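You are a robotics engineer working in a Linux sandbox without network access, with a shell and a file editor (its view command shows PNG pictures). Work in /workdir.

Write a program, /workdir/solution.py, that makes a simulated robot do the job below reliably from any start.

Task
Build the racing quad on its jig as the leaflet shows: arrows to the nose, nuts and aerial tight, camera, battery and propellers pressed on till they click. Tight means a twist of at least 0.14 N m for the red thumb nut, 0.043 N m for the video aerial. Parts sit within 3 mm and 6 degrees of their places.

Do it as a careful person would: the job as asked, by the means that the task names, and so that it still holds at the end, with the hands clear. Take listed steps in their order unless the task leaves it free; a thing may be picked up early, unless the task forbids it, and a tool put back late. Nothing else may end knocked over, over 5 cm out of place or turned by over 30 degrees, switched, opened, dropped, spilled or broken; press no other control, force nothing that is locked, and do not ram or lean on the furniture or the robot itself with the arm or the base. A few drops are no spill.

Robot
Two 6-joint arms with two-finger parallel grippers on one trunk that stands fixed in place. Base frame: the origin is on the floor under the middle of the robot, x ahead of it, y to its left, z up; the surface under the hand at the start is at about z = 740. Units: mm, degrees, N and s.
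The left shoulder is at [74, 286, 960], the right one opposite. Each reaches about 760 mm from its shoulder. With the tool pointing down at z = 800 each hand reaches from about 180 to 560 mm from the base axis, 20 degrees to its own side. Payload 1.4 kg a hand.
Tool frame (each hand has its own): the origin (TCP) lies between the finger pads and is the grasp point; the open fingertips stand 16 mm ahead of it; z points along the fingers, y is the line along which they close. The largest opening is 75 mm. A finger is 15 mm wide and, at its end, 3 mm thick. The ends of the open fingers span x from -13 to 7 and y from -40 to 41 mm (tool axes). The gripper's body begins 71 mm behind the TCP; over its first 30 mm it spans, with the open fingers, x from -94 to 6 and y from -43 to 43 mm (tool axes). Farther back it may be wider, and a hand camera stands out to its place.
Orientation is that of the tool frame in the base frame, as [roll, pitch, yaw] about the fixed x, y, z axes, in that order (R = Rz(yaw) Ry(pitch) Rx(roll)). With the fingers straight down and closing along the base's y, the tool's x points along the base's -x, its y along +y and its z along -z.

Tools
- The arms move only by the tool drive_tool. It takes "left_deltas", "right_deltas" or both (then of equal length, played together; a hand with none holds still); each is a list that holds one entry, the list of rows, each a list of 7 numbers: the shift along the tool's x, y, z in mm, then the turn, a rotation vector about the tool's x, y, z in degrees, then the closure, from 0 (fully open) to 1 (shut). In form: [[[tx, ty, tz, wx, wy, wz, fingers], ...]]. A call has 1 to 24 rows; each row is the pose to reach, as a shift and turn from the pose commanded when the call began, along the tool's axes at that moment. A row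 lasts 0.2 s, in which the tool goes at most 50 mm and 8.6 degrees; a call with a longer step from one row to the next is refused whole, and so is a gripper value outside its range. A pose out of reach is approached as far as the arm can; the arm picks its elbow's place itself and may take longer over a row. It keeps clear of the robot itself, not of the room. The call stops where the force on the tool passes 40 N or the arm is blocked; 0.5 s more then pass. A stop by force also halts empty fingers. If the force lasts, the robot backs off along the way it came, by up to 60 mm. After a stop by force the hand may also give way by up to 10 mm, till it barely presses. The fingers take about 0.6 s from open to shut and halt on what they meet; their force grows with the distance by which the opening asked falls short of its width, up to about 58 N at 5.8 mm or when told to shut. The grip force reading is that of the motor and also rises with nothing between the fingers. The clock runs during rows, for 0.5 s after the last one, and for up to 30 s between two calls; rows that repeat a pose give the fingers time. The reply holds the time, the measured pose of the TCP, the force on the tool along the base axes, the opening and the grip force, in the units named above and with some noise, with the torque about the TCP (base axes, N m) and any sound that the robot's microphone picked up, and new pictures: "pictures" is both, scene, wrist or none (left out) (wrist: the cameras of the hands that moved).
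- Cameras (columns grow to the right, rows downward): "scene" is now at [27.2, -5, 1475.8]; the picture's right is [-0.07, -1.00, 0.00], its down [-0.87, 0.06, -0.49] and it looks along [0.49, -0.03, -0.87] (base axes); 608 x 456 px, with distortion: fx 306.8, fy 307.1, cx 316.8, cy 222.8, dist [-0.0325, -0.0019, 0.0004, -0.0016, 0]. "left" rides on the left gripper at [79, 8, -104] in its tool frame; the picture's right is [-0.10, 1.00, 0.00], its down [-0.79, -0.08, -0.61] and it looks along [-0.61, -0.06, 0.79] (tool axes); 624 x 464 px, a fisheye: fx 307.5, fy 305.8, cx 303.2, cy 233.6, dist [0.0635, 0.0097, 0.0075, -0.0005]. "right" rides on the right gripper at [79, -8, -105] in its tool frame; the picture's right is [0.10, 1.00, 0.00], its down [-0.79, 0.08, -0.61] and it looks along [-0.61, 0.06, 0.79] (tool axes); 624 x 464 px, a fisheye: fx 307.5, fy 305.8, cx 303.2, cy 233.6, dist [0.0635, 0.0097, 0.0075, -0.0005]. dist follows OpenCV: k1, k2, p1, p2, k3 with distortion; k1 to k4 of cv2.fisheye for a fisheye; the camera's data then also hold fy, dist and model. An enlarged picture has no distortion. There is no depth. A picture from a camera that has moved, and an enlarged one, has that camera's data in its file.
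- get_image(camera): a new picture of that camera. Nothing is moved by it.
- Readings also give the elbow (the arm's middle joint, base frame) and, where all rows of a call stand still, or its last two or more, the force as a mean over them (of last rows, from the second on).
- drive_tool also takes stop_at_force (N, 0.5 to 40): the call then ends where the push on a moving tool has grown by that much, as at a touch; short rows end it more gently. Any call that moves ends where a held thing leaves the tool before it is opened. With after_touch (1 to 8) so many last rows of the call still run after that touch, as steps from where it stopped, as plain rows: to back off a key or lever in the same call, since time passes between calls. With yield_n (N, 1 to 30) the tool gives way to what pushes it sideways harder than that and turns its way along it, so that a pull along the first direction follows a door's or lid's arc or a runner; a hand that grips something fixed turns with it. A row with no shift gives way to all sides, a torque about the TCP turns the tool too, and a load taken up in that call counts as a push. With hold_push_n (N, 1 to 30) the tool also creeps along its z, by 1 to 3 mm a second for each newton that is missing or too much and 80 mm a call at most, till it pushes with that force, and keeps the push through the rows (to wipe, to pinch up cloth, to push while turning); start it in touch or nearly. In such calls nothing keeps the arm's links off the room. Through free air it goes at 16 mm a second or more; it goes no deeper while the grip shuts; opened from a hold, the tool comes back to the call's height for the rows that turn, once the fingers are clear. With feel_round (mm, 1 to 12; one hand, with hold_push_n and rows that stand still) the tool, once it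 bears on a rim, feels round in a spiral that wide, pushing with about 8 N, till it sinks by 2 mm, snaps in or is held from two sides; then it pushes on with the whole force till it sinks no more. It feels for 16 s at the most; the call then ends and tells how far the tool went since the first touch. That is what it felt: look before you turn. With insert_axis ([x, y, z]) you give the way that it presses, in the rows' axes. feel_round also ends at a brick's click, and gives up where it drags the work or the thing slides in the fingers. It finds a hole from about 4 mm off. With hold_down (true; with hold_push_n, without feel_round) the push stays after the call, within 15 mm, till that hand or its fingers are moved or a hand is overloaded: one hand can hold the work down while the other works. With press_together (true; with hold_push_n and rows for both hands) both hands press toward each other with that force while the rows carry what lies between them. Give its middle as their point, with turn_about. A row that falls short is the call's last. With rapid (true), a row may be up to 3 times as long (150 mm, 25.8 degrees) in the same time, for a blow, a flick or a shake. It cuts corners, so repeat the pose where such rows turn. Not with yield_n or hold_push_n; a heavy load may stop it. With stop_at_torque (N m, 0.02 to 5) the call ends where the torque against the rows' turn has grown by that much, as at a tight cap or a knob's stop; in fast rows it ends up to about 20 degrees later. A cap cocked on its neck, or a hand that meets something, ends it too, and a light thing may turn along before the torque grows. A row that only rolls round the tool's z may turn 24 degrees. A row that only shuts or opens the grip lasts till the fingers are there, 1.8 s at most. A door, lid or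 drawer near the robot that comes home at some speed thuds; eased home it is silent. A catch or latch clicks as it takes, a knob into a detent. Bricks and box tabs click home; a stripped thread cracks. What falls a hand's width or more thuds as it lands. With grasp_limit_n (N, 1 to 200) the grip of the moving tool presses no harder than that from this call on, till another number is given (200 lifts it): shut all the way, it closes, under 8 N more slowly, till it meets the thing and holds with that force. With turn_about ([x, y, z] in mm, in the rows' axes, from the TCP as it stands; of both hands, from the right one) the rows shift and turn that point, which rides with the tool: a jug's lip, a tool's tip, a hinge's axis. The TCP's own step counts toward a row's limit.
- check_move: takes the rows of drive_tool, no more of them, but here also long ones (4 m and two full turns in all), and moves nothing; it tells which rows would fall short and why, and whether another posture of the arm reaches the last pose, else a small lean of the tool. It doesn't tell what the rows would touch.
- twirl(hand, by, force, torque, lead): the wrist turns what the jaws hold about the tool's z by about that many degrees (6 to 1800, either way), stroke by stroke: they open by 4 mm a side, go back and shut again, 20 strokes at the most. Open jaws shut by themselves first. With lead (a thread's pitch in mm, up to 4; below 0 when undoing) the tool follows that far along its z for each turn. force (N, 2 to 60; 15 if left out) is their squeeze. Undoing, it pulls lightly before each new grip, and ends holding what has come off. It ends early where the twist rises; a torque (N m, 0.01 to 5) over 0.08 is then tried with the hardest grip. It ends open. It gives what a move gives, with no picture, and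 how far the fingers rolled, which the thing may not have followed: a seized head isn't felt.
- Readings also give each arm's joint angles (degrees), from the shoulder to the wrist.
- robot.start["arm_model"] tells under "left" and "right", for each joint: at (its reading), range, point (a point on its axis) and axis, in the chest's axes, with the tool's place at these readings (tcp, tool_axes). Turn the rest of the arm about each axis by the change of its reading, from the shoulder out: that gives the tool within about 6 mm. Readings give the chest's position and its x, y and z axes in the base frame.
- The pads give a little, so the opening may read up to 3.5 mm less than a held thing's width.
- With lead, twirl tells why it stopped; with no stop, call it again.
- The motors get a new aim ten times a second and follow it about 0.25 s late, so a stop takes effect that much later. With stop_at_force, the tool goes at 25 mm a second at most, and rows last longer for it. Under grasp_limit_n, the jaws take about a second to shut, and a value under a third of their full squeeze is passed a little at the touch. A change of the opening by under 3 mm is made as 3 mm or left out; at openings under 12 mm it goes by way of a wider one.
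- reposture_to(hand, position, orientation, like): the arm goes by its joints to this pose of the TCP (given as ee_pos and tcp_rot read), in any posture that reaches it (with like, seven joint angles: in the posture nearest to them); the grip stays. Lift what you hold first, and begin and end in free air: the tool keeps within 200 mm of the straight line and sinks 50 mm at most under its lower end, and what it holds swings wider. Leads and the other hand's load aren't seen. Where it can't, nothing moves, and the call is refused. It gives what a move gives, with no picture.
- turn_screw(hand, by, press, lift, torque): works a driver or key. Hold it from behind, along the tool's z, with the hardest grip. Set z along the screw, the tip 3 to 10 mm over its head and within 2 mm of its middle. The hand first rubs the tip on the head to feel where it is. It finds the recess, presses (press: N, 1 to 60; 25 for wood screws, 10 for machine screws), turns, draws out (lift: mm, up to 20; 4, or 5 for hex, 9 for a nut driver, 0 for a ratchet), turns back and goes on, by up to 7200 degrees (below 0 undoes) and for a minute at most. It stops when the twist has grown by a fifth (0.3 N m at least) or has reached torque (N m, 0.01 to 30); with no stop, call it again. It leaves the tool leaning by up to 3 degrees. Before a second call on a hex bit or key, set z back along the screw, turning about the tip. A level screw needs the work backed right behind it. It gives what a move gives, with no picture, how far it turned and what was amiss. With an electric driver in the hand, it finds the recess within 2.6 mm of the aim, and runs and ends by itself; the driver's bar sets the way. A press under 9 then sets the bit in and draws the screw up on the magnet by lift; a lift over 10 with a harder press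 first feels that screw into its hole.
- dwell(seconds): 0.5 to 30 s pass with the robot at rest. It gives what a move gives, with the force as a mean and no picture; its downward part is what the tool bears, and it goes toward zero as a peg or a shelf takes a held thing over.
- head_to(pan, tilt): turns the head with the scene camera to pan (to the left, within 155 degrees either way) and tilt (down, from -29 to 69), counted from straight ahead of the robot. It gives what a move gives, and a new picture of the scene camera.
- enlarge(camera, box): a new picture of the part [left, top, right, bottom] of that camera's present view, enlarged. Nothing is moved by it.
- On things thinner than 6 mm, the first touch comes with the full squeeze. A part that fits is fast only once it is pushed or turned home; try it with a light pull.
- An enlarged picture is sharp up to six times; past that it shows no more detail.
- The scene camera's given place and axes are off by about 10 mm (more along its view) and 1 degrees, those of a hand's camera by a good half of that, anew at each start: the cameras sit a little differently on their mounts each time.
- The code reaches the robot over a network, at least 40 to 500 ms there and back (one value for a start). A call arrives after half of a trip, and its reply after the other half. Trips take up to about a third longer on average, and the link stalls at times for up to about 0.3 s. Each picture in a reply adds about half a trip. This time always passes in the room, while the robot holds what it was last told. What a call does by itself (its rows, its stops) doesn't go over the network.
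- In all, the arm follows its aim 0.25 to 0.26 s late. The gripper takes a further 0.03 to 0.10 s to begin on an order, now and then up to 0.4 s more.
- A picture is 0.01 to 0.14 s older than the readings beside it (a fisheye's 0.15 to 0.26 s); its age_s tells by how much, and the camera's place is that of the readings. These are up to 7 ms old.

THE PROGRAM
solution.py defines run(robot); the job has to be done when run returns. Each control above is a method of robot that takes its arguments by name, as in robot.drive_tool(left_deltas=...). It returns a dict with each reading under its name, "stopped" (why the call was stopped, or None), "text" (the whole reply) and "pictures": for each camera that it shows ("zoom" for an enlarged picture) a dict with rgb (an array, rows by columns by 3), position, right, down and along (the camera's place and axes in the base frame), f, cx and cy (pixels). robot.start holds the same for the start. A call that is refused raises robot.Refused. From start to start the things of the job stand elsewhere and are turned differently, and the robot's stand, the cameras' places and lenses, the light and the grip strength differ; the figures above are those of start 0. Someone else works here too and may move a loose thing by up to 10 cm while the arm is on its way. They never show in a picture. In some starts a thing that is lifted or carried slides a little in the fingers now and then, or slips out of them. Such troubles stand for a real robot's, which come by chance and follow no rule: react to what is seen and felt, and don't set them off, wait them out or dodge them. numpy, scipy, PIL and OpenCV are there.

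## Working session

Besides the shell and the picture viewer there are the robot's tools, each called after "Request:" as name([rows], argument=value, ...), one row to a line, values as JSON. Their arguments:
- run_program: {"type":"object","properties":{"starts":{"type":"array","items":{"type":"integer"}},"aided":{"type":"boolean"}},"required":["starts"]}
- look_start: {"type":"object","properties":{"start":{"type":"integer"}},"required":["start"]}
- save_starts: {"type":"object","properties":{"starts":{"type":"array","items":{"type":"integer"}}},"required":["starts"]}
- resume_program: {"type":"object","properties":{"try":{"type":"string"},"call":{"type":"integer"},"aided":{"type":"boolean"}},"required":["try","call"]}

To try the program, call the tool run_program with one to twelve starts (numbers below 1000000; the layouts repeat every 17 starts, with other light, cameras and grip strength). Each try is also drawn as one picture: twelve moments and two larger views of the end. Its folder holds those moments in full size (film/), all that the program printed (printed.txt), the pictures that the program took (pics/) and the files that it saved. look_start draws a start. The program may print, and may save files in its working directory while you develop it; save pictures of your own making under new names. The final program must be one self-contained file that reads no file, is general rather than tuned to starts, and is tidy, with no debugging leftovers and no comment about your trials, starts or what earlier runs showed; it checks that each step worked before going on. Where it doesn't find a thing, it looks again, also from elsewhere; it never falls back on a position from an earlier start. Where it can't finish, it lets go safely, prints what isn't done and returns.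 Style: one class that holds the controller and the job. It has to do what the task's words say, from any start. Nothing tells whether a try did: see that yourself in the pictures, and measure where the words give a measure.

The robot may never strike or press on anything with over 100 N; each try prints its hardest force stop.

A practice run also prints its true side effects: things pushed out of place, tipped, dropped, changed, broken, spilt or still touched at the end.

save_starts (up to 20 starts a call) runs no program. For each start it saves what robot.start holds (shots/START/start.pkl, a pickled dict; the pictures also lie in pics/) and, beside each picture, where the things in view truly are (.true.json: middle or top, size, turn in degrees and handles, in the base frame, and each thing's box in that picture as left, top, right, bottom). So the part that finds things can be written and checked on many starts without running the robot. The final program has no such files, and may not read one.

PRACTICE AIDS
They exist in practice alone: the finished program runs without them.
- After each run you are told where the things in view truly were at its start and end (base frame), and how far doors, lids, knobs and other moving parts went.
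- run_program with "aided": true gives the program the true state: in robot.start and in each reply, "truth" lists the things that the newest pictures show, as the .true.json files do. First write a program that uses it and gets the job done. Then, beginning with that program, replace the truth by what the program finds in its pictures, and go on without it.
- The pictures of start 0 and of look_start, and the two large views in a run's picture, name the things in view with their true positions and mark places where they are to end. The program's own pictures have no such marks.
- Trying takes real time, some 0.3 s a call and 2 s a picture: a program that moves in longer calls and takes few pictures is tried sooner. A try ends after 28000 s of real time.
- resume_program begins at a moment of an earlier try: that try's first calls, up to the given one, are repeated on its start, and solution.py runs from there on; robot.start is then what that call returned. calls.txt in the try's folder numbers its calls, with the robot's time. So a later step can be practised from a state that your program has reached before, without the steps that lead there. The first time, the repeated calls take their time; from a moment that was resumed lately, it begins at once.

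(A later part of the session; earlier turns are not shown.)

```bash
cd /workdir; cat src/a_geometry.py src/b_solids.py src/c_parts.py src/c_robot.py
```

```text
"""Builds the racing quad on its jig.

Every part is known as a small solid model.  The head camera finds the parts; the hand
cameras fit the models to the edges in their pictures, which tells where a part lies, how
it sits in the fingers and where its seat is.  The same fits keep correcting the arms'
readings.  Lengths are in mm, angles in degrees, poses are 4 x 4 matrices.
"""
from copy import copy
from itertools import product
from types import SimpleNamespace as Record

import cv2
import numpy as np
from scipy.spatial import ConvexHull
from scipy.spatial.transform import Rotation

cv2.setNumThreads(1)

# ---------------------------------------------------------------- poses

UP = np.array([0.0, 0.0, 1.0])
TABLE_Z = 740.0


def turn(axes, degrees):
    return Rotation.from_euler(axes, degrees, degrees=True).as_matrix()


def pose(position=(0, 0, 0), rotation=np.eye(3)):
    T = np.eye(4)
    T[:3, :3], T[:3, 3] = rotation, position
    return T


def flat(x, y, z, yaw=0.0):
    return pose((x, y, z), turn("z", yaw))


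def inverse(T):
    return pose(-T[:3, :3].T @ T[:3, 3], T[:3, :3].T)


def carry(T, points):
    return np.asarray(points, float) @ T[:3, :3].T + T[:3, 3]


def shifted(T, shift):
    return pose(shift) @ T


def raised(T, height):
    return shifted(T, (0, 0, height))


def step_of(T):
    """A pose as six numbers: its shift and its rotation vector."""
    return np.r_[T[:3, 3], Rotation.from_matrix(T[:3, :3]).as_rotvec(degrees=True)]


def pose_of(step):
    return pose(step[:3], Rotation.from_rotvec(step[3:], degrees=True).as_matrix())


def yaw_of(T):
    return np.degrees(np.arctan2(T[1, 0], T[0, 0]))


def tilt_of(T):
    return np.degrees(np.arccos(np.clip(T[2, 2], -1, 1)))


def wrap(angle, period=360.0):
    return (angle + period / 2) % period - period / 2


def norm(v):
    return np.linalg.norm(v, axis=-1)


def unit(v):
    return v / np.maximum(norm(v), 1e-9)[..., None]


def dot(a, b):
    return (a * b).sum(-1)


# ---------------------------------------------------------------- solid models
# A shape is a set of convex solids, pierced by upright holes.  Its edges are kept as rows of
# (centre, tangent, outward direction, radius of the rounding, reach of the rounding, side).


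def edge_rows(points, tangent, normal_a, normal_b, bevel):
    points, tangent, normal_a, normal_b = np.broadcast_arrays(points, tangent, normal_a, normal_b)
    outward = unit(normal_a + normal_b)
    reach = dot(outward, normal_a)[:, None]
    centre = points - outward * bevel / reach
    return np.hstack([centre, tangent, outward, 0 * reach + bevel, reach, 0 * reach])


def along(a, b, spacing=1.5):
    count = max(1, round(norm(b - a) / spacing + 0.013))
    return a + (b - a) * ((np.arange(count) + 0.5) / count)[:, None]


def rim(x, y, radius, z, slope_a, slope_b, bevel=0.0):
    """A round edge between two faces whose normals are given as (outward, upward)."""
    count = max(12, round(4 * radius + 0.013))
    angle = np.arange(count) * 2 * np.pi / count
    out = np.c_[np.cos(angle), np.sin(angle), 0 * angle]
    return edge_rows(out * radius + (x, y, z), np.cross(UP, out), out * slope_a[0] + UP * slope_a[1],
                     out * slope_b[0] + UP * slope_b[1], bevel)


def solid(corners, colour, edges):
    hull = ConvexHull(corners)
    faces = hull.equations[np.unique(hull.equations.round(4) + 0.0, axis=0, return_index=True)[1]]
    return Record(corners=np.asarray(corners, float), faces=faces, colour=colour, edges=edges, volume=hull.volume)


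def slab(outline, z0, z1, colour, bevel=0.0):
    """A convex outline, given anticlockwise, drawn up from z0 to z1."""
    foot = np.c_[outline, np.full(len(outline), z0)]
    top = foot + UP * (z1 - z0)
    tangents = unit(np.roll(foot, -1, 0) - foot)
    normals = np.cross(tangents, UP)
    edges = []
    for i in range(len(foot)):
        j = (i + 1) % len(foot)
        edges.append(edge_rows(along(top[i], top[j]), tangents[i], normals[i], UP, bevel))
        if z1 - z0 > 0.5:
            edges.append(edge_rows(along(foot[i], foot[j]), tangents[i], normals[i], -UP, bevel))
            edges.append(edge_rows(along(foot[j], top[j]), UP, normals[i], normals[j], bevel))
    return solid(np.vstack([foot, top]), colour, np.vstack(edges))


def box(x0, x1, y0, y1, z0, z1, colour, bevel=0.0):
    return slab([(x0, y0), (x1, y0), (x1, y1), (x0, y1)], z0, z1, colour, bevel)


def rounded(half_x, half_y, radius):
    """The outline of a rectangle with round corners."""
    angles = np.radians([(quarter + t) * 90 for quarter in range(4) for t in (0, 0.25, 0.5, 0.75, 1)])
    signs = np.repeat([(1, 1), (-1, 1), (-1, -1), (1, -1)], 5, 0)
    return signs * (half_x - radius, half_y - radius) + radius * np.c_[np.cos(angles), np.sin(angles)]


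def lathed(x, y, profile, colour, bevel=0.0):
    """A convex round body on an upright axis; the profile lists (radius, z) from below."""
    profile = np.array(profile, float)
    runs = unit(np.diff(profile, axis=0))
    slopes = [(0, -1), *np.c_[runs[:, 1], -runs[:, 0]], (0, 1)]
    edges = [rim(x, y, r, z, slopes[i], slopes[i + 1], bevel) for i, (r, z) in enumerate(profile)]
    for a, b in zip(profile, profile[1:]):
        edges += [[(x, y, z, 0, 0, 1, 0, 0, 0, r, 1, side) for r, z in along(a, b) for side in (-1, 1)]]
    sides = 16 if len(profile) < 3 else 12
    angle = np.arange(sides) * 2 * np.pi / sides
    corners = [(x + 1.01 * r * np.cos(a), y + 1.01 * r * np.sin(a), z) for r, z in profile for a in angle]
    return solid(corners, colour, np.vstack(edges))


def disc(x, y, radius, z0, z1, colour, bevel=0.0):
    return lathed(x, y, [(radius, z0), (radius, z1)], colour, bevel)


def faceted(corners, colour, bevel=0.0):
    """The convex hull of some corners."""
    hull, edges = ConvexHull(corners), []
    for i, triangle in enumerate(hull.simplices):
        for k, j in enumerate(hull.neighbors[i]):
            normal_a, normal_b = hull.equations[[i, j], :3]
            if j > i and normal_a @ normal_b < 0.97:
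                a, b = hull.points[np.delete(triangle, k)]
                edges.append(edge_rows(along(a, b, 1.0), unit(b - a), normal_a, normal_b, bevel))
    return solid(corners, colour, np.vstack(edges))


def moved(piece, T):
    edges = piece.edges.copy()
    edges[:, :3] = carry(T, edges[:, :3])
    edges[:, 3:6], edges[:, 6:9] = edges[:, 3:6] @ T[:3, :3].T, edges[:, 6:9] @ T[:3, :3].T
    return solid(carry(T, piece.corners), piece.colour, edges)


def arrow(x0, x1, x2, y, half_shaft, half_head, z, colour):
    """A printed arrow that points along x."""
    return [box(x0, x1, y - half_shaft, y + half_shaft, z - 0.3, z + 0.05, colour),
            slab([(x1, y - half_head), (x2, y), (x1, y + half_head)], z - 0.3, z + 0.05, colour)]


def shape(solids, holes=()):
    """Joins solids; a hole is (x, y, radius, foot z, top z)."""
    faces = np.tile([0, 0, 0, -1.0], (len(solids), max(len(s.faces) for s in solids), 1))
    for k, s in enumerate(solids):
        faces[k, :len(s.faces)] = s.faces
    edges = [s.edges for s in solids]
    for x, y, radius, z0, z1 in holes:
        edges += [rim(x, y, radius, z1, (-1, 0), (0, 1)), rim(x, y, radius, z0, (-1, 0), (0, -1))]
    middles = np.array([(s.corners.min(0) + s.corners.max(0)) / 2 for s in solids])
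    radii = np.array([norm(s.corners - m).max() for s, m in zip(solids, middles)])
    corners = np.vstack([s.corners for s in solids])
    middle = (corners.min(0) + corners.max(0)) / 2
    return Record(solids=solids, faces=faces, colours=np.array([s.colour for s in solids], float), holes=holes,
                  edges=np.vstack(edges), middles=middles, radii=radii, corners=corners, middle=middle,
                  radius=norm(corners - middle).max(), centre=np.average(middles, 0, [s.volume for s in solids]))


def cast(form, eye, rays):
    """How far each ray from the eye goes till it meets the shape, and the colour and normal there."""
    depth, colour, normal = np.full(len(rays), np.inf), np.zeros((len(rays), 3)), np.zeros((len(rays), 3))
    offsets = form.middles - eye
    ray, piece = np.nonzero(dot(offsets, offsets) - (rays @ offsets.T) ** 2 < form.radii ** 2)
    if not len(ray):
        return depth, colour, normal
    faces, ways = form.faces[piece], rays[ray]
    rate = np.einsum("nkj,nj->nk", faces[..., :3], ways)
    rate[rate == 0] = 1e-12
    crossing = -(form.faces[..., :3] @ eye + form.faces[..., 3])[piece] / rate
    entries = np.where(rate < 0, crossing, -np.inf)
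    face = entries.argmax(1)
    enter, leave = entries.max(1), np.where(rate > 0, crossing, np.inf).min(1)
    normals = faces[np.arange(len(ray)), face, :3]
    for x, y, radius, _, _ in form.holes:
        start = eye[:2] - (x, y)
        inside = norm(start + ways[:, :2] * np.maximum(enter, 0)[:, None]) < radius
        a, b = dot(ways[inside, :2], ways[inside, :2]) + 1e-12, ways[inside, :2] @ start
        enter[inside] = (np.sqrt(np.maximum(b * b - a * (start @ start - radius ** 2), 0)) - b) / a
        normals[inside] = -UP
    hits = np.nonzero((enter < leave) & (enter > 0))[0]
    hits = hits[np.argsort(-enter[hits])]
    depth[ray[hits]], colour[ray[hits]], normal[ray[hits]] = enter[hits], form.colours[piece[hits]], normals[hits]
    return depth, colour, normal


def edge_points(form, eye):
    """Where the shape's edges show from the eye: points, tangents, and which of them are outlines."""
    centre, tangent, outward = form.edges[:, :3], form.edges[:, 3:6], form.edges[:, 6:9]
    radius, reach, side = form.edges[:, 9:].T
    sight = unit(centre - eye)
    across = unit(np.cross(tangent, sight))
    lean = dot(across, outward)
    across *= np.where(side != 0, side, np.sign(lean))[:, None]
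    outline = (side != 0) | (np.abs(lean) > reach)
    points = centre + radius[:, None] * np.where(outline[:, None], across, outward)
    usable = (outline | (dot(outward, sight) < 0)) & (np.abs(dot(tangent, sight)) < 0.97)
    return Record(points=points, tangent=tangent, across=across, outline=outline, usable=usable,
                  bevel=np.where(side != 0, 0, radius), bulge=np.abs(side) * np.sqrt(2 * radius / (1.02 - dot(tangent, sight) ** 2)))


# ---------------------------------------------------------------- the kit
# Each part's frame has its origin on its underside, z up, and x towards the nose (an arm's: towards its motor).

TABLE_BLUE, WOOD, GREY, BLACK = (130, 168, 198), (182, 170, 136), (104, 111, 123), (28, 30, 33)
ORANGE, RED, BLUE, YELLOW = (190, 96, 40), (150, 30, 30), (30, 72, 155), (170, 138, 30)
GREEN, PURPLE, TEAL, BRASS = (48, 127, 58), (86, 45, 148), (26, 125, 132), (180, 128, 30)
WHITE, SILVER, STEEL, DARK_STEEL = (195, 202, 207), (225, 228, 235), (172, 180, 192), (75, 80, 88)
SLATE, PIN = (88, 112, 142), (48, 51, 56)
CORNERS = ((1, 1), (-1, 1), (-1, -1), (1, -1))
STACK, STUD, SOCKET, MOTOR = 15.25, 52.0, -78.0, 83.1
LEAFLET_LEAN = 20


def jig_shape():
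    return shape([
        box(-95, 95, -95, 95, 0, 6, WOOD, 0.5),
        box(-86, 86, -14, 14, 6, 22, GREY, 0.5),
        *[disc(74 * i, 74 * j, 11, 6, 24.5, GREY, 0.3) for i, j in CORNERS],
        *[lathed(38 * i, 8, [(2, 22), (2, 25.9), (0.9, 30.4)], GREY) for i in (-1, 1)],
        *arrow(8, 25, 42, -70, 4.4, 12.3, 6, ORANGE)])


def bottom_plate_shape():
    wing = [(34, 18), (31.8, 27.8), (30.2, 30.4), (27.5, 31)]
    wing += [(-x, y) for x, y in wing[::-1]]
    c0, c1, cw, ch, wall = 64.6, 89.6, 12.8, 16.2, 2.9
    x0, x1, x2, x3, e0, e1 = -88, -70, 75, 91, 12, 14
    return shape([
        slab([(x0, -e0), (x1, -19), (x2, -19), (x3, -e1), (x3, e1), (x2, 19), (x1, 19), (x0, e0)], 0, 2.5, BLACK),
        slab(wing + [(-x, -y) for x, y in wing], 0, 2.5, BLACK),
        *[lathed(STACK * i, STACK * j, [(1.5, 2.5), (1.5, 38.5), (0.65, 43.1)], PIN) for i, j in CORNERS],
        *[lathed(25.5 * i, 25.5 * j, [(2, 2.5), (2, 7.9), (0.8, 11.6)], PIN) for i, j in CORNERS],
        *[disc(STUD * i, 0, 2.5, 2.5, 44.5, PIN) for i in (-1, 1)],
        *[lathed(STUD * i, 0, [(2.5, 44.5), (2.5, 55.3), (1.5, 56.8)], STEEL) for i in (-1, 1)],
        box(SOCKET - 8, SOCKET + 8, -9, 9, 2.5, 14.5, (135, 137, 138), 1.2),
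        lathed(SOCKET, 0, [(3, 14.5), (3, 22.1), (2, 23.6)], BRASS),
        box(c0, c1, cw - wall, cw, 2.5, ch, ORANGE, 0.3), box(c0, c1, -cw, wall - cw, 2.5, ch, ORANGE, 0.3),
        box(c0, c0 + wall, wall - cw, cw - wall, 2.5, ch, ORANGE, 0.3),
        box(c1 - wall, c1, wall - cw, cw - wall, 2.5, 8.3, ORANGE, 0.3)],
        [(38 * i, 8, 2.4, 0, 2.5) for i in (-1, 1)])


def arm_shape(colour):
    return shape([
        box(-7, MOTOR - 10, -7, 7, 0, 5, colour, 0.3),
        disc(MOTOR, 0, 13.7, 0, 5, colour, 0.3),
        disc(MOTOR, 0, 11, 5, 8.5, DARK_STEEL),
        disc(MOTOR, 0, 12.5, 8.5, 10.6, STEEL), disc(MOTOR, 0, 12.5, 10.6, 16, colour),
        lathed(MOTOR, 0, [(12.5, 16), (12.5, 19.1), (11.9, 20)], STEEL),
        lathed(MOTOR, 0, [(2.4, 20), (2.4, 27.4), (1, 30)], (140, 144, 150)),
        box(19, 26, -4, 4, 5, 6.4, BLACK, 0.3),
        box(26, MOTOR - 10, -2.3, 2.3, 5, 6.8, BLACK, 0.6)],
        [(0, 0, 1.7, 0, 5), (14.45, 0, 2.2, 0, 5)])


def board_shape(colour, ink):
    h, z0, z1, top = 18.2, 2.5, 4.1, 11.5
    return shape([
        slab(rounded(h, h, 3), z0, z1, colour),
        box(-10.6, 10.6, -10.2, 10.2, z1, top, colour, 0.5),
        *[disc(STACK * i, STACK * j, 3.55, 0, 12, BLACK, 0.3) for i, j in CORNERS],
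        box(-17.2, -12.3, -6, 6, z1, 6.8, WHITE, 0.3), box(12.3, 17.2, -6, 6, z1, 6.8, BLACK, 0.3),
        *arrow(-8.6, 0, 8.7, 0, 2.3, 6.3, top, ink)],
        [(STACK * i, STACK * j, 1.9, 0, 12) for i, j in CORNERS])


def top_plate_shape():
    return shape([
        slab(rounded(63, 19, 8), 0, 2, BLACK),
        *[box(-22, 22, *sorted((16 * i, 19 * i)), 2, 11, ORANGE, 0.5) for i in (-1, 1)],
        *[box(*sorted((30.5 * i, 33.5 * i)), -9, 9, 2, 7, ORANGE, 0.5) for i in (-1, 1)]],
        [(STUD * i, 0, 3, 0, 2) for i in (-1, 1)])


def sleeve_shape():
    return shape([disc(0, 0, 6, 0, 42, SILVER, 0.5)], [(0, 0, 2.7, 0, 42)])


def nut_shape():
    return shape([disc(0, 0, 6, 0, 3.9, RED), disc(0, 0, 9.85, 3.9, 14, RED, 0.1)], [(0, 0, 2.8, 0, 14)])


def aerial_shape():
    z0, z1 = 11.5, 50.7
    return shape([disc(0, 0, 6, 0, z0, BRASS, 0.5), disc(0, 0, 2.7, z0, z1, BLACK),
                  lathed(0, 0, [(8.9, z1), (8.9, 66.6), (7.1, 68.6)], TEAL)])


def camera_shape():
    lens = moved(disc(0, 0, 5.9, 9.6, 18.2, BLACK, 0.5), pose((0, 0, 18.1), turn("y", 90)))
    return shape([box(-9.6, 9.6, -9.6, 9.6, 0, 26.3, WHITE, 1.2), lens])


def battery_shape():
    l, w, z = 29.9, 15.5, 26
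    return shape([box(-l, l, -w, w, 0, z, SLATE, 1.8), box(1.5 - l, l - 1.5, -10.9, -6.4, z - 0.3, z + 0.05, WHITE)])


def propeller_shape(colour, twist):
    stations = [(6, 3.2, 2.6), (14.9, 5.9, 2.9), (25.5, 6.9, 2.6),
                (39.4, 5.6, 1.6), (51.1, 1.3, 0.3)]
    blade = faceted([(x, w * i, 4.7 + h * i * twist + k) for x, w, h in stations for i in (-1, 1) for k in (-0.2, 0.2)], colour)
    return shape([disc(0, 0, 7, 0, 10, colour, 0.4), blade, moved(blade, flat(0, 0, 0, 180))], [(0, 0, 2.5, 0, 10)])


def tray_shape():
    return shape([box(-70, 70, -75, 75, 0, 4, WOOD, 0.5), *[box(x - 3.4, x + 3.4, -70, 70, 4, 14, WOOD, 0.5) for x in (-46.6, 46.6)]])


def rack_shape():
    return shape([box(-75, 75, -16, 16, 0, 6, WOOD, 0.5)])


def leaflet_shape():
    return shape([moved(box(0, 3, -205, 205, 0, 285, WHITE), pose(rotation=turn("y", LEAFLET_LEAN)))])


def make_forms():
    return {"jig": jig_shape(), "bottom plate": bottom_plate_shape(), "top plate": top_plate_shape(),
            "green arm": arm_shape(GREEN), "purple arm": arm_shape(PURPLE),
            "red board": board_shape(RED, WHITE), "blue board": board_shape(BLUE, WHITE),
            "yellow board": board_shape(YELLOW, BLACK), "sleeve": sleeve_shape(), "nut": nut_shape(),
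            "aerial": aerial_shape(), "camera": camera_shape(), "battery": battery_shape(),
            "green propeller": propeller_shape(GREEN, 1), "purple propeller": propeller_shape(PURPLE, -1),
            "tray": tray_shape(), "rack": rack_shape(), "leaflet": leaflet_shape()}


# ---------------------------------------------------------------- the robot's hand

# A finger's sections in the tool frame: z, back x, inner y, and the thickness in front and behind.
FINGER = np.array([(16, -6.2, 0, 2.7, 2.2), (-9.3, -27.1, 0.2, 7.1, 7.1), (-40, -56, 2.5, 19.4, 17.7), (-56, -90, 3, 24, 24)])


def hand_shape(opening):
    """The fingers and their rail."""
    rings = [[(6, inner, z), (6, front, z), (x, back, z), (x, inner, z)] for z, x, inner, front, back in FINGER]
    form = shape([faceted((np.array(a + b) + (0, opening / 2, 0)) * (1, side, 1), BLACK, 0.8)
                  for a, b in zip(rings, rings[1:]) for side in (1, -1)] + [box(-90, 0, -43, 43, -80, -57, BLACK)])
    form.edges = form.edges[form.edges[:, 2] > -33]
    return form
```

```bash
cd /workdir; cat src/e_arm.py; cat src/g_steps.py
```

```text
# ---------------------------------------------------------------- an arm's joints and their errors
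# A posture is (bearing, shoulder, elbow, wrist, side lean, roll); these functions take stacks of them too.

SIDES = {"left": 1, "right": -1}
UPPER_ARM, FOREARM, FOREARM_KINK = 264.0, np.hypot(245, 60), np.arctan2(60, 245)
WRIST_IN_TOOL = np.array([-44.0, 0, -166.3])
LOWEST = np.array([-120, -40, 27, -84, -75, -114.0])
HIGHEST = np.array([120, 100, 155, 84, 75, 114.0])
JOINT_STIFFNESS = np.radians([80, 80, 80, 10, 10, 10.0])  # N m for each degree
DOWN = np.diag([-1.0, 1, -1])


def shoulder_of(side):
    return np.array([60.0, 300.0 * SIDES[side], 960.0])


def level_axes(bearing):
    """The level directions away from the shoulder and across that."""
    out = np.stack([np.cos(bearing), np.sin(bearing), 0 * bearing], -1)
    return out, np.cross(UP, out)


def links_of(side, posture):
    """The tool's pose, and the middles of some balls that cover the elbow, the forearm and the wrist."""
    bearing, shoulder, elbow, wrist, lean, roll = np.radians(np.moveaxis(posture, -1, 0))[..., None]
    out, across = level_axes(bearing[..., 0])
    elbow_at = shoulder_of(side) + 20 * out + UPPER_ARM * (np.sin(shoulder) * out + np.cos(shoulder) * UP)
    slope = shoulder + elbow - FOREARM_KINK
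    wrist_at = elbow_at + FOREARM * (np.sin(slope) * out + np.cos(slope) * UP)
    pitch = np.pi - shoulder - elbow - wrist
    down, ahead = np.sin(pitch) * out - np.cos(pitch) * UP, np.cos(pitch) * out + np.sin(pitch) * UP
    beside = np.cos(lean) * across - np.sin(lean) * down
    T = np.zeros((*bearing.shape[:-1], 4, 4))
    T[..., :3, :3] = np.stack([-np.cos(roll) * ahead - np.sin(roll) * beside, np.cos(roll) * beside - np.sin(roll) * ahead,
                               np.cos(lean) * down + np.sin(lean) * across], -1)
    T[..., :3, 3], T[..., 3, 3] = wrist_at + 74 * down - T[..., :3, :3] @ WRIST_IN_TOOL, 1
    return T, np.stack([elbow_at, (elbow_at + wrist_at) / 2, wrist_at, wrist_at + 74 * down + 50 * ahead], -2)


def give_of(side, posture, point):
    """By how many degrees each joint stays behind its command for each newton with which this point of the tool presses down."""
    drops = (links_of(side, posture)[0] - links_of(side, posture + 0.01 * np.eye(6))[0])[:, 2] @ (*point, 1)
    return drops / np.radians(0.01) / 1000 / JOINT_STIFFNESS


def posture_of(side, T):
    """The posture with the tool at T; out of reach, the elbow comes out straight."""
    R = T[..., :3, :3]
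    point = T[..., :3, 3] + R @ WRIST_IN_TOOL - shoulder_of(side)
    bearing = np.arctan2(point[..., 1], point[..., 0])
    out, across = level_axes(bearing)
    pitch = np.arctan2(dot(R[..., 2], out), -R[..., 2, 2])
    ahead = out * np.cos(pitch)[..., None] + UP * np.sin(pitch)[..., None]
    far, high = norm(point[..., :2]) - 20 - 74 * np.sin(pitch), point[..., 2] + 74 * np.cos(pitch)
    bend = np.arccos(np.clip((far ** 2 + high ** 2 - UPPER_ARM ** 2 - FOREARM ** 2) / (2 * UPPER_ARM * FOREARM), -1, 1))
    shoulder = np.arctan2(far, high) - np.arctan2(FOREARM * np.sin(bend), UPPER_ARM + FOREARM * np.cos(bend))
    elbow = bend + FOREARM_KINK
    return np.degrees(np.stack([bearing, shoulder, elbow, np.pi - pitch - shoulder - elbow,
                                np.arcsin(np.clip(dot(R[..., 2], across), -1, 1)),
                                np.arctan2(-dot(R[..., 1], ahead), -dot(R[..., 0], ahead))], -1))


# The errors of an arm's readings, with their likely sizes: where the arm stands, the joints' zeros,
# their sag under the arm's weight, their play near the last look, and the hand's seat on the wrist.
STAND, ZEROS, SAG, PLAY, SEAT = (slice(6 * k, 6 * k + 6) for k in range(5))
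ERROR_SIZES = np.array([8, 8, 4, 0.3, 0.3, 1, 1.5, 1.5, 1.5, 1.5, 1.5, 1.5, 0.2, 1, 1, 1, 1, 0.3,
                        0.2, 0.15, 0.15, 0.2, 0.25, 0.3, 0.5, 0.5, 0.5, 0.4, 0.4, 0.3])


def likeness_of_postures(a, b):
    return 0.85 * np.exp(-norm(a - b) / 40)


def joint_errors(arm, errors, posture):
    bearing, shoulder, elbow, wrist, lean, roll = np.radians(np.moveaxis(posture, -1, 0))
    forearm = np.sin(shoulder + elbow - FOREARM_KINK)
    loads = np.stack([bearing, np.sin(shoulder) + 0.6 * forearm - 1, forearm - 1, np.sin(shoulder + elbow + wrist),
                      np.sin(lean), np.sin(roll)], -1)
    near = np.minimum(likeness_of_postures(posture, arm.last_look) / 0.85, 1)[..., None]
    return errors[ZEROS] + errors[SAG] * loads + errors[PLAY] * near


def stand_error(arm, errors):
    return pose(shoulder_of(arm.side)) @ pose_of(errors[STAND]) @ pose(-shoulder_of(arm.side))


def true_tool(arm, read, errors):
    posture = posture_of(arm.side, read)
    return stand_error(arm, errors) @ links_of(arm.side, posture + joint_errors(arm, errors, posture))[0] @ pose_of(errors[SEAT])


def true_camera(arm, read, errors):
    return true_tool(arm, read, errors) @ arm.mount


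def posture_for(arm, T):
    """The posture to command so that the tool truly gets to T."""
    posture = posture_of(arm.side, inverse(stand_error(arm, arm.errors)) @ T @ inverse(pose_of(arm.errors[SEAT])))
    return posture - joint_errors(arm, arm.errors, posture - joint_errors(arm, arm.errors, posture))


def command_for(arm, T):
    return links_of(arm.side, posture_for(arm, T))[0]


def expect_camera(arm, read):
    """Carries what is known of the errors over to a new look; gives the camera's likely pose and spread."""
    posture = posture_of(arm.side, read)
    kept = np.ones(len(ERROR_SIZES))
    kept[PLAY] = likeness_of_postures(posture, arm.last_look)
    arm.errors, arm.last_look = arm.errors * kept, posture
    arm.doubt = arm.doubt * np.outer(kept, kept) + np.diag((1 - kept ** 2) * ERROR_SIZES ** 2)
    T = true_camera(arm, read, arm.errors)
    nudged = arm.errors + 0.01 * np.eye(len(ERROR_SIZES))
    arm.effects = np.array([step_of(inverse(T) @ true_camera(arm, read, e)) for e in nudged]).T / 0.01
    return T, arm.effects @ arm.doubt @ arm.effects.T + spread_of(0.05, 0.05, 0.02, 0.02)


def learn_errors(arm, view):
    """Takes the fitted pose of the camera into the arm's errors."""
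    gain = arm.doubt @ arm.effects.T @ np.linalg.inv(view.spread)
    arm.errors = arm.errors + gain @ step_of(inverse(view.prior) @ view.T)
    arm.doubt = arm.doubt - gain @ (view.spread - view.doubt) @ gain.T


# ---------------------------------------------------------------- the leaflet's steps
# A seat names a part, the seat whose part carries it (none for the jig), its pose on that part, how far
# above that pose it meets its guides, how it is made fast, and how far along x the hand
# leans to slide it down a wall.  The seats of a step are filled in any order.

def seat_for(name, base, x, y, z, yaw, guide_top, fastening=None, lean=0.0):
    return Record(name=name, base=base, T=flat(x, y, z, yaw), entry=guide_top - z, fastening=fastening, lean=lean, part=None, begun=False)


def make_steps():
    plate = seat_for("bottom plate", None, 0, 0, 22, 0, 30.4)
    arms = [seat_for("green arm" if i == j else "purple arm", plate, STACK * i, STACK * j, 2.5, np.degrees(np.arctan2(j, i)), 43.1)
            for i, j in CORNERS]
    top = seat_for("top plate", plate, 0, 0, 44.5, 0, 56.8)
    return [[plate], arms,
            *[[seat_for(f"{colour} board", plate, 0, 0, 7.5 + 12 * k, 0, 43.1)] for k, colour in enumerate(("red", "blue", "yellow"))],
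            [seat_for("camera", plate, 77.1, 0, 2.5, 0, 16.2, "click", -5.0)],
            [seat_for("sleeve", plate, STUD * i, 0, 2.5, 0, 56.8) for i in (-1, 1)], [top],
            [seat_for("nut", plate, STUD * i, 0, 46.5, 0, 56.8, "thread") for i in (-1, 1)],
            [seat_for("aerial", plate, SOCKET, 0, 14.5, 0, 23.6, "thread")],
            [seat_for(arm.name.replace("arm", "propeller"), arm, MOTOR, 0, 20, 0, 30, "click") for arm in arms],
            [seat_for("battery", top, 0, 0, 2, 0, 11, "click")]]
```

```bash
cd /workdir; cat src/g_planning.py
```

```text
# ---------------------------------------------------------------- room for the hand

CELL, FAR = 1.25, 75.0
PEDESTAL_X, PEDESTAL_Z = 170.0, 895.0


def map_space(scene, walls):
    """For each millimetre of height, a map of how far it is to the nearest thing that stands so high."""
    things = [thing for thing in scene if thing.name != "leaflet"]
    corners = [carry(thing.T, thing.form.corners)[:, :2] for thing in things]
    origin = np.vstack(corners).min(0) - FAR
    tops = np.zeros(((np.vstack(corners).max(0) + FAR - origin) / CELL).astype(int), np.float32)
    for thing, outline in zip(things, corners):
        low, high = ((np.array([outline.min(0), outline.max(0)]) - origin) / CELL).astype(int)
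        cells = np.mgrid[low[0]:high[0] + 2, low[1]:high[1] + 2].reshape(2, -1)
        eye = thing.T[:3, 3] + 20000 * UP
        rays = unit(np.c_[origin + CELL * cells.T, np.full(cells.shape[1], TABLE_Z)] - eye)
        depth = cast(thing.form, carry(inverse(thing.T), eye), rays @ thing.T[:3, :3])[0]
        tops[tuple(cells)] = np.maximum(tops[tuple(cells)], eye[2] + rays[:, 2] * depth - TABLE_Z)
    gaps = np.empty((int(tops.max()) + 2, *tops.shape), np.uint8)
    for level, layer in enumerate(gaps):
        layer[:] = np.minimum(cv2.distanceTransform((tops <= level).view(np.uint8), cv2.DIST_L2, 3), FAR / CELL) * CELL * 3
    return Record(origin=origin, gaps=gaps, walls=walls)


def room(space, points, radii):
    """Two least gaps of a set of balls: the level one to the things, and half that to the walls and the robot's pedestal."""
    level = np.floor(points[..., 2] - radii - TABLE_Z - 0.2).astype(int)
    cells = np.clip((points[..., :2] - space.origin) / CELL + 0.5, 0, np.array(space.gaps.shape[1:]) - 1).astype(int)
    gap = np.where(level < 0, 0, space.gaps[level.clip(0, len(space.gaps) - 1), cells[..., 0], cells[..., 1]] / 3 - CELL / 2)
    clear = np.maximum(points[..., 0] - PEDESTAL_X, points[..., 2] - PEDESTAL_Z)
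    for middle, normal, half_width in space.walls:
        clear = np.minimum(clear, np.maximum((middle - points) @ normal, np.abs((middle - points) @ unit(np.cross(UP, normal))) - half_width))
    return np.array([(gap - radii).min(-1), (clear - radii - 3).min(-1) / 2])


def hand_balls():
    """The hand as balls (x, y, z, radius, share of the opening that is added to y)."""
    balls = []
    for z in (*np.arange(16, -10, -2.5), *np.arange(-12, -57, -5.5)):
        _, back, inner, thickness, _ = [np.interp(-z, -FINGER[:, 0], column) for column in FINGER.T]
        radius = max(0.0, -9 - z) * 0.09
        for x in np.linspace(back - 1, 7, int((8 - back) / (2.5 + radius)) + 1):
            balls += [(x, y * side, z, radius, side / 2) for y in (inner + radius, thickness) for side in (1, -1)]
    balls += [(x, y, z, 8, 0) for x in np.linspace(-91, 3, 10) for y in np.linspace(-40, 40, 9) for z in (-72,)]
    balls += [(x, y, -98, 8, 0) for x in (-91, -44, 3) for y in (-40, 0, 40)]
    balls += [(-44, 0, -115, 38, 0), (-44, 0, -160, 46, 0), (10, 0, -130, 22, 0), (48, 0, -122, 22, 0), (83, 0, -109, 23, 0)]
    return np.array(balls).T


HAND_BALLS = hand_balls()


def hand_room(space, tools, openings):
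    """The room around the hand at each of these poses."""
    x, y, z, radii, share = HAND_BALLS
    y = y + share * np.reshape(openings, (-1, 1))
    local = np.stack(np.broadcast_arrays(x, y, z), -1)
    return room(space, local @ tools[:, :3, :3].transpose(0, 2, 1) + tools[:, None, :3, 3], radii)


def arm_room(space, side, postures):
    return room(space, links_of(side, postures)[1], np.array([55, 50, 48, 38]))


def joint_room(postures):
    return np.minimum(postures - LOWEST, HIGHEST - postures).min(-1)


# ---------------------------------------------------------------- grasps
# A grasp is a pose of the tool in the part's frame.  Only the firm ones are used to seat a part.

PAD = np.array([(x, 0, z) for z in np.arange(16, -1, -0.5) for x in np.arange(6, -6.3 - 0.83 * (16 - z), -0.5)])
PITCHES = (0, 12, -12, 22, -22, 32, -32, 40, -40, 46, -46)
REGRASP_COST = 14.0

# The attitudes in which a part may be laid down on its way to standing upright.
STOPOVERS = {**{name: kind.attitudes[:3] for name, kind in KINDS.items()}, **dict.fromkeys(BOARDS, ON_ITS_SIDES + [(0, 90), (0, -90)])}


def grasps_at(point, yaws, width, floor, handicap=0.0):
    """Grasps from above whose pads meet at a point of the part, with the fingertips at the height floor.
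    At yaw 0 they close along the part's y."""
    grasps = []
    for pitch in PITCHES:
        R = DOWN @ turn("y", -pitch)
        pad = PAD @ R.T
        lift = floor - pad[:, 2].min()
        middle = pad[np.abs(pad[:, 2] + lift - point[2]) < 0.6, 0].mean()
        grasps += [Record(T=flat(*point[:2], 0, yaw + half) @ pose((-middle, 0, lift), R), width=width, cost=handicap, firm=True, rough=False)
                   for yaw in yaws for half in (0, 180)]
    return grasps


def grasps_round(point, axis, width, depth):
    """Grasps from all sides that close along one of the part's axes, with the point that deep between the pads."""
    onto = {"x": turn("z", 90), "y": np.eye(3), "z": turn("x", 90)}[axis]
    angles = [quarter + angle for quarter in (0, 90, 180, 270) for angle in (0, 15, 30, 39, 43, 47, 51, 60, 75)]
    return [Record(T=pose(point, onto @ turn("YZ", (angle, half))) @ pose((0, 0, depth - 16)), width=width, cost=1.0, firm=False,
                   rough=False) for angle in angles for half in (0, 180)]


def grasps_on_side(height, radius):
    """Grasps on a round part that lies on its side, that far along its axis."""
    grasps = grasps_at((0, 0, 0), [0], 2 * radius, max(1.2 - radius, -6), 1)
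    for grasp in grasps:
        grasp.T, grasp.firm = pose((0, 0, height), turn("y", 90)) @ grasp.T, False
    return grasps


def grasps_on_grommets():
    """Slanting grasps on two of a board's grommets, by which it is stood on its edge and tipped over."""
    return [Record(T=flat(0, 0, 0, yaw) @ flip @ grasp.T, width=grasp.width, cost=2.0, firm=False, rough=False)
            for yaw in range(0, 360, 90) for flip in (np.eye(4), pose((0, 0, 12), turn("x", 180)))
            for grasp in grasps_at((STACK, 0, 8), [0], 37.6, 2.5) if grasp.T[0, 2] < -0.6]


def make_grasps():
    plate = grasps_at((0, 0, 29), (45, 135), 46.1, 21)
    for i in (-1, 1):
        plate += grasps_at((STACK * i, 0, 29), [0], 33.5, 21, 1) + grasps_at((0, STACK * i, 29), [90], 33.5, 21, 1)
    arm = grasps_at((MOTOR, 0, 14), range(0, 180, 15), 25, 9, 16)
    for x, handicap in (14, 1.5), (26, 0.3), (38, 0), (52, 1.5):
        arm += grasps_at((x, 0, 3.8), [0], 14, 1.3, handicap)
    board = grasps_at((0, 0, 7), (45, 135), 50.2, 2.5) + grasps_at((0, 0, 3.6), (0, 90), 36.4, 1.5, 5) + grasps_on_grommets()
    propeller = grasps_at((0, 0, 6), (0,), 14, 2) + grasps_at((0, 0, 6), (-15, 15), 14, 2, 1) + grasps_at((0, 0, 6), (-28, 28), 14, 2, 3)
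    camera = grasps_at((0, 0, 20.5), [0], 19.2, 15.5) + grasps_round((4.3, 0, 19.5), "x", 27.8, 3.5)
    camera += grasps_round((0, 0, 13), "y", 19.2, 3.5) + grasps_round((0, 0, 13.15), "z", 26.3, 3.5)
    return {"bottom plate": plate, "green arm": arm, "purple arm": arm, **dict.fromkeys(BOARDS, board), "camera": camera,
            "sleeve": grasps_at((0, 0, 34), [0], 12, 26) + grasps_on_side(31, 6),
            "top plate": grasps_at((0, 0, 5.5), [0], 38, 1),
            "nut": grasps_at((0, 0, 10), [0], 19.4, 5.5) + grasps_on_side(4.5, 9.7) + grasps_on_side(10, 9.7),
            "aerial": grasps_at((0, 0, 59), [0], 17.8, 52) + grasps_on_side(58, 8.9),
            "green propeller": propeller, "purple propeller": propeller,
            "battery": grasps_at((0, 0, 18), [0], 31, 11.5) + grasps_at((0, 0, 18), [90], 59.8, 11.5, 1)}


def pinches_on(part):
    """Rough grasps from many sides, on any piece of a part as it lies.  The part may turn in them."""
    turns = part.T[:3, :3].T @ np.array([turn("z", yaw) @ DOWN @ turn("yx", (-pitch, lean)) for yaw in range(0, 360, 15)
                                         for pitch in (0, 15, -15, 30, -30, 42) for lean in (0, 10, -10, 19, -19, 27, -27)])
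    grasps = []
    for piece, middle in zip(part.form.solids, part.form.middles):
        rates = np.array([1, -1])[:, None, None] * (turns[:, :, 1] @ piece.faces[:, :3].T)
        ends = -(piece.faces @ (*middle, 1)) / np.maximum(rates, 1e-6)
        square = np.take_along_axis(rates, ends.argmin(2)[..., None], 2).min((0, 2))
        for R, (ahead, behind), squareness in zip(turns, ends.min(2).T, square):
            if squareness > 0.83 and 4 < ahead + behind < 60 and np.ptp(piece.corners @ part.T[2, :3]) > 4.5:
                grasps += [Record(T=pose(middle, R) @ pose((0, (ahead - behind) / 2, depth - 16)), width=ahead + behind, firm=False,
                                  rough=True, cost=20 - depth + 50 * (1 - squareness) + norm(middle - part.form.middle) / 10)
                           for depth in (0.5, 3, 6)]
    return grasps


def alike_poses(name, T):
    """The poses in which a part is the same as in T."""
    return np.array([T @ flat(0, 0, 0, yaw) for yaw in range(0, 360, KINDS[name].period or 15)])


def rate_grasps(space, arm, tools, widths, lift):
    """The cost of having the hand at each pose and up to lift above it, and how wide it had best open there.
    At width 0 the fingers stay shut."""
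    costs, openings = np.full(len(tools), np.inf), widths + 0.0
    above = raised(tools, lift)
    above[:, :2, 3] += 7 * unit((tools[:, :3, 3] - shoulder_of(arm.side))[:, :2])
    postures = posture_for(arm, np.array([tools, above]))
    spare = joint_room(postures).min(0)
    able = np.nonzero((spare > 2) & (arm_room(space, arm.side, postures).min((0, 1)) > 0) & (tools[:, 2, 2] < -0.5)
                      & (np.abs(tools[:, 2, 1]) * np.sign(widths) < 0.5))[0]
    able = able[hand_room(space, tools[able], widths[able]).min(0) > -0.7]
    if len(able):
        tried = np.minimum(widths[able] + np.array([[16], [12], [9], [6.5]]) * np.sign(widths[able]), 75)
        gaps = np.array([hand_room(space, tools[able], opening).min(0) for opening in tried])
        openings[able] = tried[gaps.argmax(0), np.arange(len(able))]
        gap, reach = gaps.max(0), norm((tools[able, :3, 3] - shoulder_of(arm.side))[:, :2])
        costs[able] = np.where(gap > 0.9, 0.8 * np.maximum(5 - gap, 0) ** 2, np.inf) + 7 * (1 + tools[able, 2, 2])
        costs[able] += np.maximum(14 - spare[able], 0) ** 2 / 30 + np.maximum(reach - 480, 0) ** 2 / 2000
        sight = np.linspace((0, 0, 12), arm.mount[:3, 3], 21)[4:] @ tools[able, :3, :3].transpose(0, 2, 1) + tools[able, None, :3, 3]
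        costs[able] += 6 * (room(space, sight, 1.5)[0] < 0)
    return costs, openings


def rate_site(space, arms, grasps, poses, lift=65, turning=False):
    """For each arm and grasp, the best of the alike poses of a part, its cost and the opening there.
    For turning, the hand has to be free to make a clockwise stroke from that pose."""
    tools = (poses[:, None] @ np.array([grasp.T for grasp in grasps])).reshape(-1, 4, 4)
    widths = np.tile([grasp.width for grasp in grasps], len(poses))
    rated = np.array([rate_grasps(space, arm, tools, widths, lift) for arm in arms])
    costs, openings = rated.reshape(len(arms), 2, len(poses), -1).transpose(1, 2, 0, 3)
    strokes = np.zeros_like(costs)
    if turning:
        steps = np.arange(3, 11)
        runs = np.maximum.accumulate([np.roll(costs, k, 0) for k in range(11)])[steps] + 50 / steps[:, None, None, None] - 5
        costs, strokes = runs.min(0), steps[runs.argmin(0)] * 360 / len(poses)
    best = costs.argmin(0)
    openings, strokes = (np.take_along_axis(values, best[None], 0)[0] for values in (openings, strokes))
    return Record(costs=costs.min(0), poses=poses[best], openings=openings, strokes=strokes)


def footprint(form, T):
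    """Some points of a shape's plan, just over its lowest point."""
    points = carry(T, form.edges[::len(form.edges) // 50, :3])
    return points * (1, 1, 0) + (carry(T, form.corners)[:, 2].min() + 1) * UP


def on_table(table, point, margin):
    return cv2.pointPolygonTest(table[:, :2].astype(np.float32), tuple(point[:2]), True) > margin


def free_spots(space, table, form):
    """Two spots of the bare table, with room for the shape, that both hands reach."""
    grid = np.mgrid[table[:, 0].min():table[:, 0].max():15, table[:, 1].min():table[:, 1].max():15].reshape(2, -1).T
    grid = np.array([(*p, TABLE_Z) for p in grid if on_table(table, p, 25 + form.radius / 2)])
    ring = np.array([0.7 * form.radius * turn("z", yaw)[0] for yaw in range(0, 360, 30)] + [(0, 0, 0)]) + UP
    gaps = room(space, grid[:, None, None] + ring[:, None], 0).min(0)
    reach = np.max([norm((grid - shoulder_of(side))[:, :2]) for side in SIDES], 0)
    merit = gaps.clip(0, 50).mean(1) + gaps.min(1).clip(0, 30) - 0.3 * np.maximum(reach - 480, 0) - 0.6 * np.maximum(290 - grid[:, 0], 0)
    first = grid[merit.argmax()]
    return first, grid[(merit - 200 * (norm(grid - first) < 110)).argmax()]


def free_places(space, table, name, form, attitudes):
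    """Poses in which a part can be laid down on the bare table."""
    places = [flat(*spot, yaw) @ resting(form, attitude) for spot in free_spots(space, table, form) for attitude in attitudes
              for yaw in np.arange(0, 360 if any(attitude) else KINDS[name].period or 1, 22.5)]
    return [T for T in places if room(space, footprint(form, T), 0).min() > 9]


def first_move(arms, grasps, start, goal, stops=()):
    """The first of the cheapest moves that take a part from one rated site to another, by way of stops."""
    handicaps = np.array([grasp.cost for grasp in grasps])
    finish = goal.costs + [0 if grasp.firm else np.inf for grasp in grasps]
    onward = finish[None]
    for _ in range(4 if stops else 0):
        holding = onward.min(0) + handicaps
        onward = np.array([finish] + [stop.costs + REGRASP_COST + (stop.costs + holding).min() for stop in stops])
    costs = start.costs + handicaps + onward
    site, *choice = np.unravel_index(costs.argmin(), costs.shape)
    end, choice = [goal, *stops][site], tuple(choice)
    hardship = (start.costs + handicaps).min() if np.isfinite(costs.min()) else np.inf
    return Record(cost=costs.min(), hardship=hardship, final=end is goal, arm=arms[choice[0]], grasp=grasps[choice[1]],
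                  start=start.poses[choice], goal=end.poses[choice], opening=start.openings[choice], release=end.openings[choice],
                  stroke=end.strokes[choice])


def touches_on(part):
    """Poses of the shut hand whose fingertips bear on a part's top, over its centre."""
    spot = carry(part.T, part.form.centre)
    eye = spot + 20000 * UP
    rays = unit(spot + 3 * np.c_[CORNERS, np.zeros(4)] - eye)
    spot[2] = eye[2] + (rays[:, 2] * trace([part], eye, rays)[0]).max()
    return np.array([pose(spot, turn("z", yaw) @ DOWN @ turn("yx", (-pitch, lean))) @ pose((-6 * np.sign(pitch), 0, -16))
                     for yaw in range(0, 360, 15) for pitch in (0, 20, -20, 35, -35, 45) for lean in (0, 15, -15, 30, -30, 42, -42)])


def best_drag(space, others, table, arms, grasps, part):
    """The best way to drag a part, under shut fingertips, to where it is easily grasped.
    They bear on it behind its centre, so that it doesn't tip."""
    touches, foot = touches_on(part), footprint(part.form, part.T)
    fitness = [rate_grasps(space, arm, raised(touches, 3.5), np.zeros(len(touches)), 65)[0] for arm in arms]
    handicaps = np.array([grasp.cost if grasp.firm else REGRASP_COST for grasp in grasps])
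    best = Record(cost=np.inf)
    for bearing in range(0, 360, 20) if foot[0, 2] < TABLE_Z + 4 else ():
        shifts = np.arange(0, 141, 7)[:, None] * turn("z", bearing)[:, 0]
        gaps = room(others, foot + shifts[:, None], 0)
        crowding = np.cumsum(np.maximum(np.minimum(gaps[:, :1], 3) - gaps, 0).sum(0))
        for k in (6, 10, 15, 20):
            place = shifted(part.T, shifts[k])
            cost = crowding[k] + k / 4 + np.maximum(15 - gaps[:, k].min(), 0)
            if cost > min(best.cost, 40) or not on_table(table, carry(place, part.form.middle), 20 + part.form.radius / 2):
                continue
            cost += (rate_site(others, arms, grasps, alike_poses(part.name, place)).costs + handicaps).min()
            for arm, order in zip(arms, np.argsort(fitness)):
                tools = shifted(touches[order[:30]], -shifts[1] / 2)
                costs = np.max([rate_grasps(others if j else space, arm, shifted(tools, shifts[j] + 3.5 * UP), np.zeros(30), 55)[0]
                                for j in (0, k // 3, 2 * k // 3, k)], 0)
                if cost + costs.min() < best.cost:
                    best = Record(cost=cost + costs.min(), arm=arm, part=part, grasp=None, tool=tools[costs.argmin()], shift=shifts[k])
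    best.hardship = best.cost + 6
    return best


def best_release(space, table, arm, part, T, grasp):
    """The best way to let a part, now turned as in T, down on the bare table: as low and as nearly upright as the grasp allows."""
    righting = unit(np.cross(T[:3, 2], UP)) * tilt_of(T)
    turns = [flat(0, 0, 0, yaw) @ pose_of(np.r_[0, 0, 0, share * righting]) @ pose(rotation=T[:3, :3]) @ pose(-part.form.middle)
             for share in (1, 0.85, 0.7, 0.5, 0.3, 0) for yaw in range(0, 360, 30)]
    falls = np.repeat([0, 3, 8, 16, 30], len(turns))
    lows = np.array([raised(R, fall - carry(R, part.form.corners)[:, 2].min()) for fall, R in zip(falls, turns * 5)])
    best = Record(cost=np.inf)
    for spot in free_spots(space, table, part.form):
        goals = shifted(lows, spot)
        costs, openings = rate_grasps(space, arm, goals @ grasp.T, np.full(len(goals), grasp.width), 50)
        costs += [tilt_of(goal) / 4 + max(0, 8 - room(space, footprint(part.form, goal), 0).min()) for goal in goals] + falls / 2
        if costs.min() < best.cost:
            best = Record(cost=costs.min(), final=False, arm=arm, part=part, grasp=grasp, goal=goals[costs.argmin()],
                          release=openings[costs.argmin()])
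    return best


def best_pinch(space, others, table, arms, part):
    """The best way to take a part that lies awkwardly by any piece of it, and to let it down elsewhere."""
    grasps, best = pinches_on(part), Record(cost=np.inf, hardship=np.inf)
    if grasps:
        start = rate_site(space, arms, grasps, part.T[None])
        costs = start.costs + [grasp.cost for grasp in grasps]
        for choice in zip(*np.unravel_index(np.argsort(costs, None)[:min(12, np.isfinite(costs).sum())], costs.shape)):
            move = best_release(others, table, arms[choice[0]], part, part.T, grasps[choice[1]])
            if move.cost + costs[choice] < best.cost:
                best = move
                best.cost, best.hardship = move.cost + costs[choice], costs[choice] + 6
                best.start, best.opening = part.T, start.openings[choice]
    return best


def vantage(space, arms, point, roll):
    """The arm and the pose of its hand that give a good view of a point, or None."""
    options = [(30.0, None, None)]
    for arm in arms:
        out = point - shoulder_of(arm.side)
        turns = [turn("z", np.degrees(np.arctan2(out[1], out[0])) + roll) @ DOWN @ turn("y", pitch) for pitch in (20, 10, 0, -12, -25)]
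        tools = np.array([pose(point - distance * (R @ arm.mount[:3, 2]), R) for R in turns for distance in (130, 170)])
        costs = rate_grasps(space, arm, tools, np.full(len(tools), 60.0), 10)[0] + 0.3 * np.arange(len(tools)) + 3 * arm.parked
        options.append((costs.min(), arm, tools[costs.argmin()]))
    return min(options, key=lambda option: option[0])[1:]


# ---------------------------------------------------------------- ways through the air

def park_posture(side):
    return np.array([10 * SIDES[side], -20, 90, 75, 0, 0.0])


def line(a, b, stride):
    """Poses from a to b, b included, no farther apart than stride mm or a fifth as many degrees."""
    change = step_of(inverse(a) @ b)
    count = int(max(norm(change[:3]), 5.5 * norm(change[3:])) / stride) + 1
    return [a @ pose_of(change * (k + 1) / count) for k in range(count)]


def within_reach(arm, T):
    """The pose, drawn towards the shoulder as far as the joints need."""
    inward = unit((shoulder_of(arm.side) - T[:3, 3]) * (1, 1, 0))
    drawn = np.array([shifted(T, pull * inward) for pull in range(0, 120, 3)])
    return drawn[np.minimum(joint_room(posture_for(arm, drawn)), 2).argmax()]


def way_between(space, arm, start, goal, opening, load):
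    """Postures that lead from one pose of the hand to another, as low as is safe, or None.
    The load is given as points in the tool frame."""
    def least_room(postures):
        tools = true_tool(arm, links_of(arm.side, postures)[0], arm.errors)
        gaps = [hand_room(space, tools, opening), arm_room(space, arm.side, postures) + 4]
        if len(load):
            gaps.append(room(space, load @ tools[:, :3, :3].transpose(0, 2, 1) + tools[:, None, :3, 3], 8) + 8)
        return np.min(gaps, 0), tools[:, :3, 3]

    low, best = min(start[2, 3], goal[2, 3]), (-3, None)
    for height, pull in sorted(((h, p) for h in range(0, 200, 15) for p in (0, 0.1, 0.2, 0.35, 0.6)), key=lambda c: c[0] + 200 * c[1]):
        ends = [within_reach(arm, raised(T, max(0, low + height - T[2, 3]))) for T in (start, goal)]
        a, b = posture_for(arm, np.array(ends))
        share = np.linspace(0, 1, 2 + int(np.abs(b - a).max() / 2))[:, None]
        middle = a + (b - a) * share
        middle[:, 1:4] += (park_posture(arm.side) - middle)[:, 1:4] * pull * np.sin(np.pi * share) ** 0.7
        way = np.vstack([posture_for(arm, np.array(line(start, ends[0], 15))), middle,
                         posture_for(arm, np.array(line(ends[1], goal, 15)))])
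        gaps, places = least_room(way)
        wanted = [gaps[:, [k]] - 2 + np.outer((1 / 12, 0), norm(places - places[k])) for k in (0, -1)]
        margin = (gaps - np.minimum(np.min(wanted, 0), 9)).min()
        if margin >= 0:
            return way
        best = max(best, (margin, way), key=lambda option: option[0])
    return best[1]
```

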